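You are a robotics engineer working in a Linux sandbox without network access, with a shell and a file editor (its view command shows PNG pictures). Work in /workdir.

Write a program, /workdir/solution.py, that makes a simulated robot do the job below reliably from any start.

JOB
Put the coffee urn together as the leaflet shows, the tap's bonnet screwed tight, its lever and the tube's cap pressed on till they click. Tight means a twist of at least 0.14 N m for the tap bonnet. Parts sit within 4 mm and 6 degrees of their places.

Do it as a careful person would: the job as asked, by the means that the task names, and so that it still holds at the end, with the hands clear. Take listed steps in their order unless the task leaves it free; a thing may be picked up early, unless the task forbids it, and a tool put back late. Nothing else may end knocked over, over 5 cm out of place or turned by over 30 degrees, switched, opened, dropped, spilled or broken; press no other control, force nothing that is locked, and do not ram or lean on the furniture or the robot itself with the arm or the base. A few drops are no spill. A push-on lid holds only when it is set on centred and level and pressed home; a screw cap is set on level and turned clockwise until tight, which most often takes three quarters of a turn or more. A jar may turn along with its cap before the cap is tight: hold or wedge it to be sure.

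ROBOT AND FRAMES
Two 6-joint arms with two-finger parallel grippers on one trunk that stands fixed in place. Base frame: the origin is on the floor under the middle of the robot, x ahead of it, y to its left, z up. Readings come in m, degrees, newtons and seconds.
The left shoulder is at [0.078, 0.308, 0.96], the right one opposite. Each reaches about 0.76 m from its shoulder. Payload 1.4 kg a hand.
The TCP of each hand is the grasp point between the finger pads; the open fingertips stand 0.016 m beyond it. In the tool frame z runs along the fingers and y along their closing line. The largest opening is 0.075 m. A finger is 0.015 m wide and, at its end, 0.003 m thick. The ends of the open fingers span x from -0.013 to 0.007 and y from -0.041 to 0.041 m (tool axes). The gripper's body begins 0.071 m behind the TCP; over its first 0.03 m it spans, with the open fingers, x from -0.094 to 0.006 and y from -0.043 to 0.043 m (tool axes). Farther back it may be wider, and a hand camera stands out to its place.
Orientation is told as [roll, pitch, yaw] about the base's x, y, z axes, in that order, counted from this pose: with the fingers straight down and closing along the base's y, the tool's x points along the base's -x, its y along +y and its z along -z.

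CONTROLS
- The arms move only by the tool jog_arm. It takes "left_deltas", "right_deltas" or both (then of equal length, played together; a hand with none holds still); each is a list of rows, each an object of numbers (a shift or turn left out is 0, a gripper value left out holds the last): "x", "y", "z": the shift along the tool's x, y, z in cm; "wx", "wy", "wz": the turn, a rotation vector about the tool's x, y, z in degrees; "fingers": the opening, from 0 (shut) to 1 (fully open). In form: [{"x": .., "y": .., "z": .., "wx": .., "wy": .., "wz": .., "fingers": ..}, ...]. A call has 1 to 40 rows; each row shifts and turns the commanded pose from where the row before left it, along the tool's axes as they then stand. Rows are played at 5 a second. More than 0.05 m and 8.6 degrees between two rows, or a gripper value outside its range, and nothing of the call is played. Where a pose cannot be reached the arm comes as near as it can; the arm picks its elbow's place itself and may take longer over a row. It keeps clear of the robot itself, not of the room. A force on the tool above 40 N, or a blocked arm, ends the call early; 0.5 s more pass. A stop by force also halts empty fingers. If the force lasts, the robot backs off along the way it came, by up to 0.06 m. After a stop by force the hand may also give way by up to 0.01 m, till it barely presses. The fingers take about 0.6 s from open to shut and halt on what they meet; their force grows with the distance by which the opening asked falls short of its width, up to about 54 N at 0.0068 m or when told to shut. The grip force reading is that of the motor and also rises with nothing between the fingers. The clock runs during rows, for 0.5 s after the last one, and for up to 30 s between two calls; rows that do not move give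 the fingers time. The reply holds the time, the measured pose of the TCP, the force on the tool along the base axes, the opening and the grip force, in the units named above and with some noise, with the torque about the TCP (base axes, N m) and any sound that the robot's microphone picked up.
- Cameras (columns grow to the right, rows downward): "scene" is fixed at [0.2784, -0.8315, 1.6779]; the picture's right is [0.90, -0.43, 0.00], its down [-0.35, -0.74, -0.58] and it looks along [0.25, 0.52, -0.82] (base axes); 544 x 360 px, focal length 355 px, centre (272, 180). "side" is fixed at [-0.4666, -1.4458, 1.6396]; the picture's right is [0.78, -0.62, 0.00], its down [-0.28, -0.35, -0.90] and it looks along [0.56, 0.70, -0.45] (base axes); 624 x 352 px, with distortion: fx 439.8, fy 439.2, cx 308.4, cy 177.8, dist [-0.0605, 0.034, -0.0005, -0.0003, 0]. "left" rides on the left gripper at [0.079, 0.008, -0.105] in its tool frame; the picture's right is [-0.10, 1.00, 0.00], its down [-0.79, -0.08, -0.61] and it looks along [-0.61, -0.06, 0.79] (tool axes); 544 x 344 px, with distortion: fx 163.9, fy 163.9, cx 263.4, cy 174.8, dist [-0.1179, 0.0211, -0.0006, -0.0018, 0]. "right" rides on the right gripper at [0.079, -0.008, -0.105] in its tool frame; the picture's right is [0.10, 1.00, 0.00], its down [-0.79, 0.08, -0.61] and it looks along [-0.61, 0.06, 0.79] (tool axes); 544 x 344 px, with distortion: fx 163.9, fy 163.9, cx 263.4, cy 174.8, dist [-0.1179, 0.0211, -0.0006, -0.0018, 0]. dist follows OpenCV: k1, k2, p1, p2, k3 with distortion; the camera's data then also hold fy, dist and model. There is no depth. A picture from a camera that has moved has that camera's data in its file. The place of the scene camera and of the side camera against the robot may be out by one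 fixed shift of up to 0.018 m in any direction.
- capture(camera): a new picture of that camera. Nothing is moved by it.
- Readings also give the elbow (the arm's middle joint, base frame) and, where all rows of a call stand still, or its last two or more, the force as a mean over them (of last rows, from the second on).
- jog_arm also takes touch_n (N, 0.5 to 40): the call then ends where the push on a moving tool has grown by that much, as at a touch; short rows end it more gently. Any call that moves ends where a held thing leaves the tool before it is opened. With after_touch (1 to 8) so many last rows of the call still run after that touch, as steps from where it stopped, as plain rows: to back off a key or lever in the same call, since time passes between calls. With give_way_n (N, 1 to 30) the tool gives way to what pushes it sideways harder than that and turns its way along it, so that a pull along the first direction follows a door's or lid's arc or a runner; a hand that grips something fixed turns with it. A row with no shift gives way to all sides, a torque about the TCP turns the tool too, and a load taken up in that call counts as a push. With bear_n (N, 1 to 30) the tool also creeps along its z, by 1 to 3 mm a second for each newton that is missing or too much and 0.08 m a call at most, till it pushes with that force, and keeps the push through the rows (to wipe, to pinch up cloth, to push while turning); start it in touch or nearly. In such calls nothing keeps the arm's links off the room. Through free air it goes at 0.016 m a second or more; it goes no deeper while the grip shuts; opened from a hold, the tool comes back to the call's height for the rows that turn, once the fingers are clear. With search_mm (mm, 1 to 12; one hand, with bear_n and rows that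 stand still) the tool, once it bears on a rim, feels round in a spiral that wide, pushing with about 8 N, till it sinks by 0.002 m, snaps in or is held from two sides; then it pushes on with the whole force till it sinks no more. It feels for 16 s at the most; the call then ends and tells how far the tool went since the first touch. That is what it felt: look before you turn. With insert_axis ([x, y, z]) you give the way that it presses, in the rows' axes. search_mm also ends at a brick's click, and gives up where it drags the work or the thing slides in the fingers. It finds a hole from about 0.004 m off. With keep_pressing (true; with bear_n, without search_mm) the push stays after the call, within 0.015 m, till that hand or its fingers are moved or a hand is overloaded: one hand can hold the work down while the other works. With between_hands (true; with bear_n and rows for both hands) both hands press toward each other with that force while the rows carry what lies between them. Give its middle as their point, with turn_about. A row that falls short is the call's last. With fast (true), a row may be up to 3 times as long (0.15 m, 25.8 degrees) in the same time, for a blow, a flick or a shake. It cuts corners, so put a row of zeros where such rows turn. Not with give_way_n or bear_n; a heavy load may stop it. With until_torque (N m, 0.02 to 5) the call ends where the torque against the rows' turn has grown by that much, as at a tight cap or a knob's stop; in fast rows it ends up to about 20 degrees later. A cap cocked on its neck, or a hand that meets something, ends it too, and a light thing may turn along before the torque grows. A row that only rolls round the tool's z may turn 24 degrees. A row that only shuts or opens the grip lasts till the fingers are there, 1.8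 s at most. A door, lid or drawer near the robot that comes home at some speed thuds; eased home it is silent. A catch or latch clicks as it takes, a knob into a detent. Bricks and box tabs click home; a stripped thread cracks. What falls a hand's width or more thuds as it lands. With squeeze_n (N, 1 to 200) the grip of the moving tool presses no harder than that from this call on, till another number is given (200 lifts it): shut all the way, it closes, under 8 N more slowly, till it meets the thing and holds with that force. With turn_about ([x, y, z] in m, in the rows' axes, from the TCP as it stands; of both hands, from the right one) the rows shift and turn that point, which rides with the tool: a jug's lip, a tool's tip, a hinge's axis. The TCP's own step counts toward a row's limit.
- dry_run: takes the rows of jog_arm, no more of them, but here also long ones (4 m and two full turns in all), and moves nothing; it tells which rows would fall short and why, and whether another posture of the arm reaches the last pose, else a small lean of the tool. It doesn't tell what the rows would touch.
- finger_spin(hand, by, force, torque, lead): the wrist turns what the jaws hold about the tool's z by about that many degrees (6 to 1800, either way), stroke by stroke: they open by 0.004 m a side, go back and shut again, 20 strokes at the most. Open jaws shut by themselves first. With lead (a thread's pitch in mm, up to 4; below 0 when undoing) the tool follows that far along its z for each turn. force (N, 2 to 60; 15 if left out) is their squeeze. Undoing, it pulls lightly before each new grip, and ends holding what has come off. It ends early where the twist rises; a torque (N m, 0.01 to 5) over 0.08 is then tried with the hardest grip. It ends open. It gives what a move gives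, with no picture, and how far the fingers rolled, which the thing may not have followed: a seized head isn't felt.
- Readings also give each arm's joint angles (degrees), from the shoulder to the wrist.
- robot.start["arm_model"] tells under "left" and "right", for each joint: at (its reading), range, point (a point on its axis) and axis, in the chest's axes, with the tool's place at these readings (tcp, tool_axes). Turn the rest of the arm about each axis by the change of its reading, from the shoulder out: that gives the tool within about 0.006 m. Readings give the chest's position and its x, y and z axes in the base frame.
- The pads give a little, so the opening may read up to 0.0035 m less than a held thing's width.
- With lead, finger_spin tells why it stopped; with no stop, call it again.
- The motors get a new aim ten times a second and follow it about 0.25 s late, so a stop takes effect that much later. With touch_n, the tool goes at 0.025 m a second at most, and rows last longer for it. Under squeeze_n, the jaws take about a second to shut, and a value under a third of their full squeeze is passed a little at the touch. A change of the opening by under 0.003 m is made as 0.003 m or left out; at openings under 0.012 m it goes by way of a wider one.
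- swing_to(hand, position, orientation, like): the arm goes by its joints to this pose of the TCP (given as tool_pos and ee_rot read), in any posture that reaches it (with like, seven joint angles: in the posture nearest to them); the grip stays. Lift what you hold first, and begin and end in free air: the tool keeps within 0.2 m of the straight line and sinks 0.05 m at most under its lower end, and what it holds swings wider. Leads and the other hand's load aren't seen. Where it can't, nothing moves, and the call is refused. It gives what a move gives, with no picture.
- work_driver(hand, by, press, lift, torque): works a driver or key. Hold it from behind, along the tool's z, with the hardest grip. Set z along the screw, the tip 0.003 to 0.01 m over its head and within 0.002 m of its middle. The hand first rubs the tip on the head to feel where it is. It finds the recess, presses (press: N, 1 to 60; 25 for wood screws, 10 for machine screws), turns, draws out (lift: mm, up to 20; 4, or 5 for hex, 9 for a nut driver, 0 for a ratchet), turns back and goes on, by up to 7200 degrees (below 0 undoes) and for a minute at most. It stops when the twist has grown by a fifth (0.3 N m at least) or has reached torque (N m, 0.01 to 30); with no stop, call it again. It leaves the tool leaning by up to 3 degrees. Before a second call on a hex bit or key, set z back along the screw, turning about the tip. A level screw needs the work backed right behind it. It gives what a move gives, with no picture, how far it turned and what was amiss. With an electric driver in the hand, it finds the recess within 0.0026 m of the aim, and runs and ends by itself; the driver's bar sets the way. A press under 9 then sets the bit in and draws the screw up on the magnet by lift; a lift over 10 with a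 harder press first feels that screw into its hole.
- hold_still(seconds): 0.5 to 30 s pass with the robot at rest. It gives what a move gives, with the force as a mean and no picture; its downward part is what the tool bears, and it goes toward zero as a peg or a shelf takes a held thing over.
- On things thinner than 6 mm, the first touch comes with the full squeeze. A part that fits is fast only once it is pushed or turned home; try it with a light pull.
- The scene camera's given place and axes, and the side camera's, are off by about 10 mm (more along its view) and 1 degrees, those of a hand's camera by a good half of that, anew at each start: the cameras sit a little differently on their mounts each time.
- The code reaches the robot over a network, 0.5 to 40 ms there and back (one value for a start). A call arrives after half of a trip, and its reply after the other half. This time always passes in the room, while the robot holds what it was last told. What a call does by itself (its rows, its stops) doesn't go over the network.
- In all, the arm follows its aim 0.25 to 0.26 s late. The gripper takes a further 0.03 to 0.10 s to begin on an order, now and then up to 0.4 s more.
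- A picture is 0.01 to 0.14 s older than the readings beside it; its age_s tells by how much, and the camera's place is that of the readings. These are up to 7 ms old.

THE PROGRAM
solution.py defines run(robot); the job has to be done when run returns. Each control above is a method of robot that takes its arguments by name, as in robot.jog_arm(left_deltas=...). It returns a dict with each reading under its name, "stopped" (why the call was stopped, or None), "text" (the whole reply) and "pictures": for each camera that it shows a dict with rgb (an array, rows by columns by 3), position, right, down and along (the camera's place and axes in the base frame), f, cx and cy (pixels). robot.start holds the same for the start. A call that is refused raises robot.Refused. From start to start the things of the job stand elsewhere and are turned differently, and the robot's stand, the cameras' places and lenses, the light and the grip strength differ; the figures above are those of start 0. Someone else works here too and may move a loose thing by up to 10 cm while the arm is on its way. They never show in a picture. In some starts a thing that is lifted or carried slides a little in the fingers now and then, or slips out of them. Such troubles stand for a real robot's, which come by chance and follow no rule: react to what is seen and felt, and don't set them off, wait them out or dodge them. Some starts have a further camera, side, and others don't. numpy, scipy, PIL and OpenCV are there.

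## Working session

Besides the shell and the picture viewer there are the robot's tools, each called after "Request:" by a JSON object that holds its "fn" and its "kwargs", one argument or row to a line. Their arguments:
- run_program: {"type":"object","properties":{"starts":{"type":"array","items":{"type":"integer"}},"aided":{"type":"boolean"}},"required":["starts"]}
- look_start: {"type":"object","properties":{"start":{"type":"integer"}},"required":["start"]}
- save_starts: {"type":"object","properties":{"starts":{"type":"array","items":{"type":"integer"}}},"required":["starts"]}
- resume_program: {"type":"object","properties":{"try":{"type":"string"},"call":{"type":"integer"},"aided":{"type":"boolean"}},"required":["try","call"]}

Start 0 reads:
time: 0.0
left_tool_pos: [0.29, 0.417, 1.0052]
left_ee_rot: [0.5, 0.1, 0.1]
left_ft_force: [0.7, 0.6, -0.1]
left_torque: [0.02, -0.01, -0.01]
left_gripper_width: 0.0749
left_gripper_force: 0.0
left_joint angles: [-22.8, 5.7, 0.0, 92.8, 81.3, 90.5, -22.7]
left_elbow: [0.103, 0.318, 1.2229]
right_tool_pos: [0.2227, -0.4991, 1.0069]
right_ee_rot: [-0.5, 0.0, -0.1]
right_ft_force: [0.4, -0.3, 0.9]
right_torque: [-0.02, 0.02, 0.02]
right_gripper_width: 0.0749
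right_gripper_force: 0.0
right_joint angles: [-43.8, 3.1, 0.0, 95.3, 81.2, 90.3, -43.6]
right_elbow: [0.0849, -0.3241, 1.224]
chest position: [0.0001, 0.0, 0.9598]
chest axes: [[1.0, 0.0002, 0.0], [-0.0002, 1.0, 0.0], [0.0, 0.0, 1.0]]
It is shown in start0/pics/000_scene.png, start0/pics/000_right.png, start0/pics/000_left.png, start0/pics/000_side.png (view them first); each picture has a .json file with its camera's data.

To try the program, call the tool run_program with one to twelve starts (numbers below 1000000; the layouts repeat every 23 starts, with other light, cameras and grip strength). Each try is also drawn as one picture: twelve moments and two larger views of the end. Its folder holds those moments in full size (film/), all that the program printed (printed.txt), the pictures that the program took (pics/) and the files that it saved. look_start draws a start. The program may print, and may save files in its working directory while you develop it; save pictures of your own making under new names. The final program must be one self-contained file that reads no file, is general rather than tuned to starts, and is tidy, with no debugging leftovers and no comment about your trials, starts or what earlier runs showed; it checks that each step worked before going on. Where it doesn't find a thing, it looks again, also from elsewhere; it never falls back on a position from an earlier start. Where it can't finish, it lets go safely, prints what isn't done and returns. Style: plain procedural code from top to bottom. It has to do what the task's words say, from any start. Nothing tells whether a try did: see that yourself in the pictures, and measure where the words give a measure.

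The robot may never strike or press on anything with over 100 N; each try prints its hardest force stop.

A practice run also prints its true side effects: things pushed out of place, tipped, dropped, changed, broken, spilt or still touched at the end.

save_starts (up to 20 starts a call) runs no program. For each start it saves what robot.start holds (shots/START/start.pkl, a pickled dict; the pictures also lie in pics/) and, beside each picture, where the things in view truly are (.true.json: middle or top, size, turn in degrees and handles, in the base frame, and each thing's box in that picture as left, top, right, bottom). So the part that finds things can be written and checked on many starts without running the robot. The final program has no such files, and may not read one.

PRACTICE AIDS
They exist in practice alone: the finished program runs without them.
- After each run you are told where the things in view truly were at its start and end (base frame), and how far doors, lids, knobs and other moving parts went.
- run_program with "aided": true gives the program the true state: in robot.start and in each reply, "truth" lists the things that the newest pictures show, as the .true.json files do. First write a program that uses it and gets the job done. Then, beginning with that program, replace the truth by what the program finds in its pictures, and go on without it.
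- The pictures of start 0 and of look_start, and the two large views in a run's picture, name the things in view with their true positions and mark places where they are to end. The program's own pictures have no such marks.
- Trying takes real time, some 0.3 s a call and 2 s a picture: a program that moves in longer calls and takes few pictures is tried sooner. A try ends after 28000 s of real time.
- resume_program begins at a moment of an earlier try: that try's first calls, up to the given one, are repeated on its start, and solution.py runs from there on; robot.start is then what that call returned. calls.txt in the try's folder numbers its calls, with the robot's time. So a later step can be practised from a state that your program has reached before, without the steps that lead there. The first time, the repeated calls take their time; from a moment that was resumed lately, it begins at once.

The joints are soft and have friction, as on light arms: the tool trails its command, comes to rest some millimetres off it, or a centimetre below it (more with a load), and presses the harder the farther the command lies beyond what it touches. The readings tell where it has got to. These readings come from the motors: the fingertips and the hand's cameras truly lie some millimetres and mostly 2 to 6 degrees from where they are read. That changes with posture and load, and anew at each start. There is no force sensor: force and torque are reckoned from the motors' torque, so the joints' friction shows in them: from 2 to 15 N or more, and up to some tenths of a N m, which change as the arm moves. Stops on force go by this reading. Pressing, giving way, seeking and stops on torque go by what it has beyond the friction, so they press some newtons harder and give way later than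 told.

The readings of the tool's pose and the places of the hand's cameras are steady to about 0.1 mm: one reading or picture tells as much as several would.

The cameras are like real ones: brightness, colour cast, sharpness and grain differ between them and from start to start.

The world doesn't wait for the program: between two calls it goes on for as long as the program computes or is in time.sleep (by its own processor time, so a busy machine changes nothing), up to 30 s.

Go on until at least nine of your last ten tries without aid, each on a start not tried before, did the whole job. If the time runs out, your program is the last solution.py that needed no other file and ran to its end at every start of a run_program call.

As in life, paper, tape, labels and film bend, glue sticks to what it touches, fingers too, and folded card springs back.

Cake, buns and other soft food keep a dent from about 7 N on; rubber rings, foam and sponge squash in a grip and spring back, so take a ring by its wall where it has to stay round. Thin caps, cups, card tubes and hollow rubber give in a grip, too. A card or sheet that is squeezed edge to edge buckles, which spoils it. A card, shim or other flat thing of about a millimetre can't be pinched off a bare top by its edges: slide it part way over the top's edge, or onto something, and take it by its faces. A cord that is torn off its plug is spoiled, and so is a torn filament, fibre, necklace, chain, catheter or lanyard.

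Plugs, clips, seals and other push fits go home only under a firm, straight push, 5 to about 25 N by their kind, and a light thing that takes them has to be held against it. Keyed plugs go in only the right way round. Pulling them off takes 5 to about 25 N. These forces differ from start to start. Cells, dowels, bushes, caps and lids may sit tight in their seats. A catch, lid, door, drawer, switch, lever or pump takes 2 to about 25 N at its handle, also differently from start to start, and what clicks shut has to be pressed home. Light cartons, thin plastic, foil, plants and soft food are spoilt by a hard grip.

```bash
cd /workdir; ls -laR . | head -50; cat start0/pics/*.json; nproc; free -g; python3 -c "import cv2, scipy, numpy; print(cv2.__version__, scipy.__version__, numpy.__version__)"; pip list 2>/dev/null
```

```text
.:
total 16
drwxr-xr-x  4 agent agent 4096 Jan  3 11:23 .
drwxr-xr-x 22 root  root  4096 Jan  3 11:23 ..
drwxr-xr-x  2 agent agent 4096 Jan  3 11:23 pics
drwxr-xr-x  3 agent agent 4096 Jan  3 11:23 start0

./pics:
total 8
drwxr-xr-x 2 agent agent 4096 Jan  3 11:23 .
drwxr-xr-x 4 agent agent 4096 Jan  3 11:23 ..

./start0:
total 12
drwxr-xr-x 3 agent agent 4096 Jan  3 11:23 .
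drwxr-xr-x 4 agent agent 4096 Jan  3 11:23 ..
drwxr-xr-x 2 agent agent 4096 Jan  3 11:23 pics

./start0/pics:
total 1220
drwxr-xr-x 2 agent agent   4096 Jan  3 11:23 .
drwxr-xr-x 3 agent agent   4096 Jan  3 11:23 ..
-rw-r--r-- 1 agent agent    277 Jan  1  1970 000_left.json
-rw-r--r-- 1 agent agent 277261 Jan  1  1970 000_left.png
-rw-r--r-- 1 agent agent    278 Jan  1  1970 000_right.json
-rw-r--r-- 1 agent agent 294099 Jan  1  1970 000_right.png
-rw-r--r-- 1 agent agent    198 Jan  1  1970 000_scene.json
-rw-r--r-- 1 agent agent 335612 Jan  1  1970 000_scene.png
-rw-r--r-- 1 agent agent    278 Jan  1  1970 000_side.json
-rw-r--r-- 1 agent agent 314627 Jan  1  1970 000_side.png
{"position": [0.2109, 0.4227, 1.1089], "right": [0.0947, 0.9955, 0.01], "down": [0.7881, -0.0811, 0.6101], "along": [0.6082, -0.0499, -0.7923], "f": 163.9, "cx": 263.4, "cy": 174.8, "fy": 163.9, "dist": [-0.1179, 0.0211, -0.0006, -0.0018, 0], "model": "radial", "age_s": 0.048}{"position": [0.1426, -0.5048, 1.1118], "right": [-0.096, 0.9953, -0.0065], "down": [0.7868, 0.0799, 0.612], "along": [0.6098, 0.0537, -0.7908], "f": 163.9, "cx": 263.4, "cy": 174.8, "fy": 163.9, "dist": [-0.1179, 0.0211, -0.0006, -0.0018, 0], "model": "radial", "age_s": 0.021}{"position": [0.2784, -0.8315, 1.6779], "right": [0.9025, -0.4306, 0.0], "down": [-0.3512, -0.736, -0.5788], "along": [0.2493, 0.5224, -0.8155], "f": 355.3, "cx": 272.0, "cy": 180.0, "age_s": 0.044}{"position": [-0.4666, -1.4458, 1.6396], "right": [0.7836, -0.6213, 0.0], "down": [-0.2765, -0.3487, -0.8955], "along": [0.5564, 0.7017, -0.445], "f": 439.8, "cx": 308.4, "cy": 177.8, "fy": 439.2, "dist": [-0.0605, 0.034, -0.0005, -0.0003, 0], "model": "radial", "age_s": 0.039}2
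               total        used        free      shared  buff/cache   available
Mem:               3           0           3           0           0           3
Swap:              0           0           0
4.12.0 1.16.1 2.3.5
```

View /workdir/start0/pics/000_scene.png

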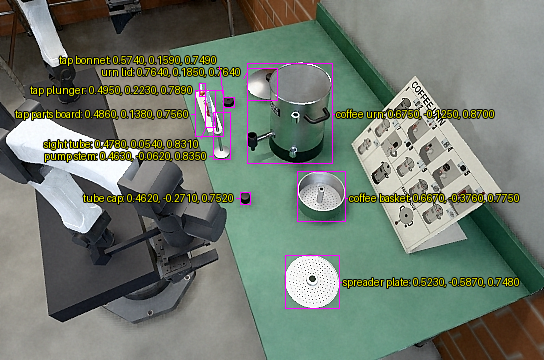

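View /workdir/start0/pics/000_right.png

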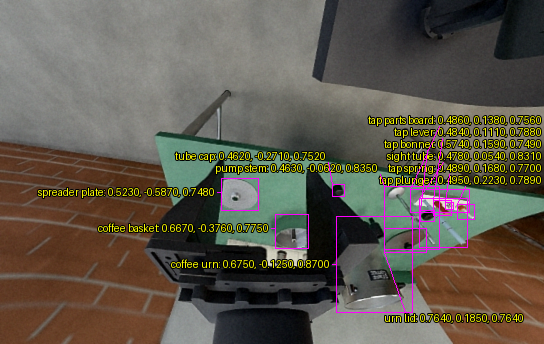

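View /workdir/start0/pics/000_left.png

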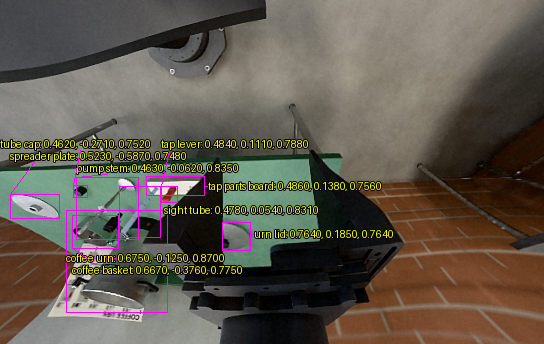

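View /workdir/start0/pics/000_side.png

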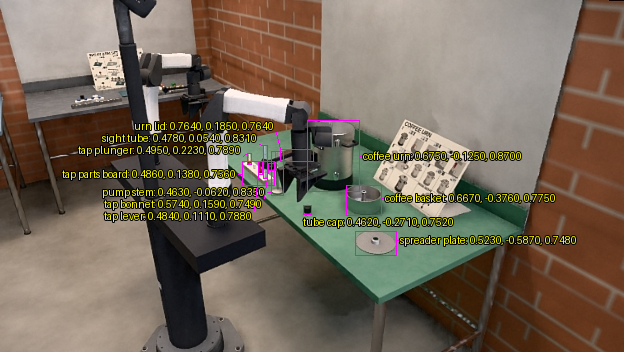

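Request:
{"fn": "save_starts", "kwargs": {
  "starts": [0,1,2,3,4,5,6,7,8,9,10,11,12,13,14,15,16,17,18,19]
}}

```text
shots/0: start.pkl, pics/000_scene.true.json, pics/000_right.true.json, pics/000_left.true.json, pics/000_side.true.json
shots/1: start.pkl, pics/000_scene.true.json, pics/000_right.true.json, pics/000_left.true.json, pics/000_side.true.json
shots/2: start.pkl, pics/000_scene.true.json, pics/000_right.true.json, pics/000_left.true.json, pics/000_side.true.json
shots/3: start.pkl, pics/000_scene.true.json, pics/000_right.true.json, pics/000_left.true.json, pics/000_side.true.json
shots/4: start.pkl, pics/000_scene.true.json, pics/000_right.true.json, pics/000_left.true.json, pics/000_side.true.json
shots/5: start.pkl, pics/000_scene.true.json, pics/000_right.true.json, pics/000_left.true.json, pics/000_side.true.json
shots/6: start.pkl, pics/000_scene.true.json, pics/000_right.true.json, pics/000_left.true.json, pics/000_side.true.json
shots/7: start.pkl, pics/000_scene.true.json, pics/000_right.true.json, pics/000_left.true.json, pics/000_side.true.json
shots/8: start.pkl, pics/000_scene.true.json, pics/000_right.true.json, pics/000_left.true.json, pics/000_side.true.json
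shots/9: start.pkl, pics/000_scene.true.json, pics/000_right.true.json, pics/000_left.true.json, pics/000_side.true.json
shots/10: start.pkl, pics/000_scene.true.json, pics/000_right.true.json, pics/000_left.true.json, pics/000_side.true.json
shots/11: start.pkl, pics/000_scene.true.json, pics/000_right.true.json, pics/000_left.true.json, pics/000_side.true.json
shots/12: start.pkl, pics/000_scene.true.json, pics/000_right.true.json, pics/000_left.true.json, pics/000_side.true.json
shots/13: start.pkl, pics/000_scene.true.json, pics/000_right.true.json, pics/000_left.true.json, pics/000_side.true.json
shots/14: start.pkl, pics/000_scene.true.json, pics/000_right.true.json, pics/000_left.true.json, pics/000_side.true.json
shots/15: start.pkl, pics/000_scene.true.json, pics/000_right.true.json, pics/000_left.true.json, pics/000_side.true.json
shots/16: start.pkl, pics/000_scene.true.json, pics/000_right.true.json, pics/000_left.true.json, pics/000_side.true.json
shots/17: start.pkl, pics/000_scene.true.json, pics/000_right.true.json, pics/000_left.true.json, pics/000_side.true.json
shots/18: start.pkl, pics/000_scene.true.json, pics/000_right.true.json, pics/000_left.true.json, pics/000_side.true.json
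shots/19: start.pkl, pics/000_scene.true.json, pics/000_right.true.json, pics/000_left.true.json, pics/000_side.true.json
```

Request:
{"fn": "save_starts", "kwargs": {
  "starts": [20,21,22,23,24,25,26,27,28,29,30,31,32,33,34,35,36,37,38,39]
}}

```text
shots/20: start.pkl, pics/000_scene.true.json, pics/000_right.true.json, pics/000_left.true.json, pics/000_side.true.json
shots/21: start.pkl, pics/000_scene.true.json, pics/000_right.true.json, pics/000_left.true.json, pics/000_side.true.json
shots/22: start.pkl, pics/000_scene.true.json, pics/000_right.true.json, pics/000_left.true.json, pics/000_side.true.json
shots/23: start.pkl, pics/000_scene.true.json, pics/000_right.true.json, pics/000_left.true.json, pics/000_side.true.json
shots/24: start.pkl, pics/000_scene.true.json, pics/000_right.true.json, pics/000_left.true.json, pics/000_side.true.json
shots/25: start.pkl, pics/000_scene.true.json, pics/000_right.true.json, pics/000_left.true.json, pics/000_side.true.json
shots/26: start.pkl, pics/000_scene.true.json, pics/000_right.true.json, pics/000_left.true.json, pics/000_side.true.json
shots/27: start.pkl, pics/000_scene.true.json, pics/000_right.true.json, pics/000_left.true.json, pics/000_side.true.json
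shots/28: start.pkl, pics/000_scene.true.json, pics/000_right.true.json, pics/000_left.true.json, pics/000_side.true.json
shots/29: start.pkl, pics/000_scene.true.json, pics/000_right.true.json, pics/000_left.true.json, pics/000_side.true.json
shots/30: start.pkl, pics/000_scene.true.json, pics/000_right.true.json, pics/000_left.true.json, pics/000_side.true.json
shots/31: start.pkl, pics/000_scene.true.json, pics/000_right.true.json, pics/000_left.true.json, pics/000_side.true.json
shots/32: start.pkl, pics/000_scene.true.json, pics/000_right.true.json, pics/000_left.true.json, pics/000_side.true.json
shots/33: start.pkl, pics/000_scene.true.json, pics/000_right.true.json, pics/000_left.true.json, pics/000_side.true.json
shots/34: start.pkl, pics/000_scene.true.json, pics/000_right.true.json, pics/000_left.true.json, pics/000_side.true.json
shots/35: start.pkl, pics/000_scene.true.json, pics/000_right.true.json, pics/000_left.true.json, pics/000_side.true.json
shots/36: start.pkl, pics/000_scene.true.json, pics/000_right.true.json, pics/000_left.true.json, pics/000_side.true.json
shots/37: start.pkl, pics/000_scene.true.json, pics/000_right.true.json, pics/000_left.true.json, pics/000_side.true.json
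shots/38: start.pkl, pics/000_scene.true.json, pics/000_right.true.json, pics/000_left.true.json, pics/000_side.true.json
shots/39: start.pkl, pics/000_scene.true.json, pics/000_right.true.json, pics/000_left.true.json, pics/000_side.true.json
```

```bash
cd /workdir; ls -R shots/0; cat shots/0/pics/000_scene.true.json; echo; cat shots/0/pics/000_right.true.json; python3 -c "
import pickle
d=pickle.load(open('shots/0/start.pkl','rb'))
for k,v in d.items():
    if k=='pictures':
        for c,p in v.items(): print(c,{a:(b if a!='rgb' else b.shape) for a,b in p.items()})
    else: print(k,':',v)
"
```

```text
shots/0:
pics
start.pkl

shots/0/pics:
000_left.json
000_left.png
000_left.true.json
000_right.json
000_right.png
000_right.true.json
000_scene.json
000_scene.png
000_scene.true.json
000_side.json
000_side.png
000_side.true.json
{"time_s": 0.0, "things": [{"name": "coffee urn", "centre": [0.675, -0.125, 0.87], "size": [0.266, 0.277, 0.26], "yaw": -89.0, "tilt": 0, "foot_top_z": [0.74, 1.0], "box": [247, 63, 332, 163]}, {"name": "tap plunger", "centre": [0.495, 0.223, 0.789], "size": [0.021, 0.021, 0.054], "yaw": -96.0, "tilt": 0, "foot_top_z": [0.762, 0.816], "box": [199, 83, 205, 96]}, {"name": "tap spring", "centre": [0.489, 0.168, 0.77], "size": [0.017, 0.016, 0.016], "yaw": -96.0, "tilt": 0, "foot_top_z": [0.762, 0.778]}, {"name": "sight tube", "centre": [0.478, 0.054, 0.831], "size": [0.012, 0.012, 0.175], "yaw": -96.0, "tilt": 0, "foot_top_z": [0.744, 0.919], "box": [205, 90, 215, 127]}, {"name": "pump stem", "centre": [0.463, -0.062, 0.835], "size": [0.055, 0.055, 0.19], "yaw": 10.0, "tilt": 0, "foot_top_z": [0.74, 0.93], "box": [213, 112, 230, 159]}, {"name": "coffee basket", "centre": [0.667, -0.376, 0.775], "size": [0.14, 0.138, 0.07], "yaw": 168.0, "tilt":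 0, "foot_top_z": [0.74, 0.81], "box": [297, 171, 345, 221]}, {"name": "spreader plate", "centre": [0.523, -0.587, 0.748], "size": [0.144, 0.144, 0.016], "yaw": 16.0, "tilt": 0, "foot_top_z": [0.74, 0.756], "box": [285, 255, 339, 308]}, {"name": "urn lid", "centre": [0.764, 0.185, 0.764], "size": [0.188, 0.188, 0.048], "yaw": -28.0, "tilt": 0, "foot_top_z": [0.74, 0.788], "box": [247, 68, 277, 100]}, {"name": "tap bonnet", "centre": [0.574, 0.159, 0.749], "size": [0.043, 0.043, 0.018], "yaw": -34.0, "tilt": 0, "foot_top_z": [0.74, 0.758], "box": [223, 97, 234, 107]}, {"name": "tap lever", "centre": [0.484, 0.111, 0.788], "size": [0.022, 0.021, 0.052], "yaw": -96.0, "tilt": 0, "foot_top_z": [0.762, 0.814]}, {"name": "tube cap", "centre": [0.462, -0.271, 0.752], "size": [0.03, 0.03, 0.025], "yaw": -2.0, "tilt": 0, "foot_top_z": [0.74, 0.765], "box": [240, 192, 250, 204]}, {"name": "tap parts board", "centre": [0.486, 0.138, 0.756], "size": [0.22, 0.05, 0.032], "yaw": -96.0, "tilt": 0, "foot_top_z": [0.74, 0.772], "box": [195, 90, 223, 136]}]}
{"time_s": 0.0, "things": [{"name": "coffee urn", "centre": [0.675, -0.125, 0.87], "size": [0.266, 0.277, 0.26], "yaw": -89.0, "tilt": 0, "foot_top_z": [0.74, 1.0], "box": [336, 216, 412, 312]}, {"name": "tap plunger", "centre": [0.495, 0.223, 0.789], "size": [0.021, 0.021, 0.054], "yaw": -96.0, "tilt": 0, "foot_top_z": [0.762, 0.816], "box": [457, 204, 474, 219]}, {"name": "tap spring", "centre": [0.489, 0.168, 0.77], "size": [0.017, 0.016, 0.016], "yaw": -96.0, "tilt": 0, "foot_top_z": [0.762, 0.778], "box": [445, 202, 453, 209]}, {"name": "sight tube", "centre": [0.478, 0.054, 0.831], "size": [0.012, 0.012, 0.175], "yaw": -96.0, "tilt": 0, "foot_top_z": [0.744, 0.919], "box": [419, 198, 467, 247]}, {"name": "pump stem", "centre": [0.463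, -0.062, 0.835], "size": [0.055, 0.055, 0.19], "yaw": 10.0, "tilt": 0, "foot_top_z": [0.74, 0.93], "box": [384, 186, 439, 249]}, {"name": "coffee basket", "centre": [0.667, -0.376, 0.775], "size": [0.14, 0.138, 0.07], "yaw": 168.0, "tilt": 0, "foot_top_z": [0.74, 0.81], "box": [275, 214, 308, 248]}, {"name": "spreader plate", "centre": [0.523, -0.587, 0.748], "size": [0.144, 0.144, 0.016], "yaw": 16.0, "tilt": 0, "foot_top_z": [0.74, 0.756], "box": [221, 178, 258, 210]}, {"name": "urn lid", "centre": [0.764, 0.185, 0.764], "size": [0.188, 0.188, 0.048], "yaw": -28.0, "tilt": 0, "foot_top_z": [0.74, 0.788], "box": [384, 228, 426, 252]}, {"name": "tap bonnet", "centre": [0.574, 0.159, 0.749], "size": [0.043, 0.043, 0.018], "yaw": -34.0, "tilt": 0, "foot_top_z": [0.74, 0.758], "box": [420, 210, 434, 221]}, {"name": "tap lever", "centre": [0.484, 0.111, 0.788], "size": [0.022, 0.021, 0.052], "yaw": -96.0, "tilt": 0, "foot_top_z": [0.762, 0.814], "box": [433, 200, 451, 215]}, {"name": "tube cap", "centre": [0.462, -0.271, 0.752], "size": [0.03, 0.03, 0.025], "yaw": -2.0, "tilt": 0, "foot_top_z": [0.74, 0.765], "box": [332, 184, 344, 196]}, {"name": "tap parts board", "centre": [0.486, 0.138, 0.756], "size": [0.22, 0.05, 0.032], "yaw": -96.0, "tilt": 0, "foot_top_z": [0.74, 0.772], "box": [410, 189, 469, 212]}]}stopped : None
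text : time: 0.0
left_tool_pos: [0.29, 0.417, 1.0052]
left_ee_rot: [0.5, 0.1, 0.1]
left_ft_force: [0.7, 0.6, -0.1]
left_torque: [0.02, -0.01, -0.01]
left_gripper_width: 0.0749
left_gripper_force: 0.0
left_joint angles: [-22.8, 5.7, 0.0, 92.8, 81.3, 90.5, -22.7]
left_elbow: [0.103, 0.318, 1.2229]
right_tool_pos: [0.2227, -0.4991, 1.0069]
right_ee_rot: [-0.5, 0.0, -0.1]
right_ft_force: [0.4, -0.3, 0.9]
right_torque: [-0.02, 0.02, 0.02]
right_gripper_width: 0.0749
right_gripper_force: 0.0
right_joint angles: [-43.8, 3.1, 0.0, 95.3, 81.2, 90.3, -43.6]
right_elbow: [0.0849, -0.3241, 1.224]
chest position: [0.0001, 0.0, 0.9598]
chest axes: [[1.0, 0.0002, 0.0], [-0.0002, 1.0, 0.0], [0.0, 0.0, 1.0]]
time : 0.0
left_tool_pos : [0.29, 0.417, 1.0052]
left_ee_rot : [0.5, 0.1, 0.1]
left_ft_force : [0.7, 0.6, -0.1]
left_torque : [0.02, -0.01, -0.01]
left_gripper_width : 0.0749
left_gripper_force : 0.0
left_joint angles : [-22.8, 5.7, 0.0, 92.8, 81.3, 90.5, -22.7]
left_elbow : [0.103, 0.318, 1.2229]
right_tool_pos : [0.2227, -0.4991, 1.0069]
right_ee_rot : [-0.5, 0.0, -0.1]
right_ft_force : [0.4, -0.3, 0.9]
right_torque : [-0.02, 0.02, 0.02]
right_gripper_width : 0.0749
right_gripper_force : 0.0
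right_joint angles : [-43.8, 3.1, 0.0, 95.3, 81.2, 90.3, -43.6]
right_elbow : [0.0849, -0.3241, 1.224]
chest position : [0.0001, 0.0, 0.9598]
chest axes : [[1.0, 0.0002, 0.0], [-0.0002, 1.0, 0.0], [0.0, 0.0, 1.0]]
scene {'position': array([ 0.2784, -0.8315,  1.6779]), 'right': array([ 0.9025, -0.4306,  0.    ]), 'down': array([-0.3512, -0.736 , -0.5788]), 'along': array([ 0.2493,  0.5224, -0.8155]), 'f': 355.3, 'cx': 272.0, 'cy': 180.0, 'age_s': 0.044, 'rgb': (360, 544, 3)}
right {'position': array([ 0.1426, -0.5048,  1.1118]), 'right': array([-0.096 ,  0.9953, -0.0065]), 'down': array([0.7868, 0.0799, 0.612 ]), 'along': array([ 0.6098,  0.0537, -0.7908]), 'f': 163.9, 'cx': 263.4, 'cy': 174.8, 'fy': 163.9, 'dist': array([-0.1179,  0.0211, -0.0006, -0.0018,  0.    ]), 'model': 'radial', 'age_s': 0.021, 'rgb': (344, 544, 3)}
left {'position': array([0.2109, 0.4227, 1.1089]), 'right': array([0.0947, 0.9955, 0.01  ]), 'down': array([ 0.7881, -0.0811,  0.6101]), 'along': array([ 0.6082, -0.0499, -0.7923]), 'f': 163.9, 'cx': 263.4, 'cy': 174.8, 'fy': 163.9, 'dist': array([-0.1179,  0.0211, -0.0006, -0.0018,  0.    ]), 'model': 'radial', 'age_s': 0.048, 'rgb': (344, 544, 3)}
side {'position': array([-0.4666, -1.4458,  1.6396]), 'right': array([ 0.7836, -0.6213,  0.    ]), 'down': array([-0.2765, -0.3487, -0.8955]), 'along': array([ 0.5564,  0.7017, -0.445 ]), 'f': 439.8, 'cx': 308.4, 'cy': 177.8, 'fy': 439.2, 'dist': array([-0.0605,  0.034 , -0.0005, -0.0003,  0.    ]), 'model': 'radial', 'age_s': 0.039, 'rgb': (352, 624, 3)}
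arm_model : {'left': {'at': [-22.83, 5.72, 0.0, 92.83, 81.34, 90.49, -22.73], 'range': [[-148.0, 173.0], [-88.0, 118.0], [0.0, 0.0], [2.0, 175.0], [-88.0, 88.0], [2.0, 178.0], [-118.0, 118.0]], 'point': [[0.06, 0.3, -0.0409], [0.0784, 0.3077, 0.0], [0.0784, 0.3077, 0.0], [0.1027, 0.318, 0.2627], [0.3342, 0.4154, 0.2856], [0.3707, 0.4308, 0.2116], [0.3343, 0.4158, 0.1763]], 'axis': [[0.0, 0.0, -1.0], [-0.388, 0.9216, 0.0], [0.0, 0.0, 0.0], [-0.388, 0.9216, 0.0], [-0.388, 0.9216, 0.0], [0.9216, 0.388, 0.0019], [0.0016, -0.0086, 1.0]], 'slides': [False, False, False, False, False, False, False], 'tcp': [0.2901, 0.4169, 0.0453], 'tool_axes': [[-1.0, -0.0019, 0.0015], [-0.0019, 1.0, 0.0086], [-0.0016, 0.0086, -1.0]]}, 'right': {'at': [-43.79, 3.14, 0.0, 95.28, 81.24, 90.33, -43.64], 'range': [[-148.0, 173.0], [-88.0, 118.0], [0.0, 0.0], [2.0, 175.0], [-88.0, 88.0], [2.0, 178.0], [-118.0, 118.0]], 'point': [[0.06, -0.3, -0.0409], [0.0745, -0.3138, 0.0], [0.0745, -0.3138, 0.0], [0.0849, -0.3238, 0.2636], [0.2662, -0.4976, 0.2871], [0.295, -0.5253, 0.2133], [0.2665, -0.4983, 0.1778]], 'axis': [[0.0, 0.0, 1.0], [0.6921, 0.7218, 0.0], [0.0, 0.0, 0.0], [0.6921, 0.7218, 0.0], [0.6921, 0.7218, 0.0], [-0.7218, 0.6921, -0.0059], [0.0003, -0.0082, -1.0]], 'slides': [False, False, False, False, False, False, False], 'tcp': [0.2225, -0.4992, 0.0468], 'tool_axes': [[-1.0, 0.0027, -0.0003], [0.0027, 1.0, -0.0082], [0.0003, -0.0082, -1.0]]}}
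```

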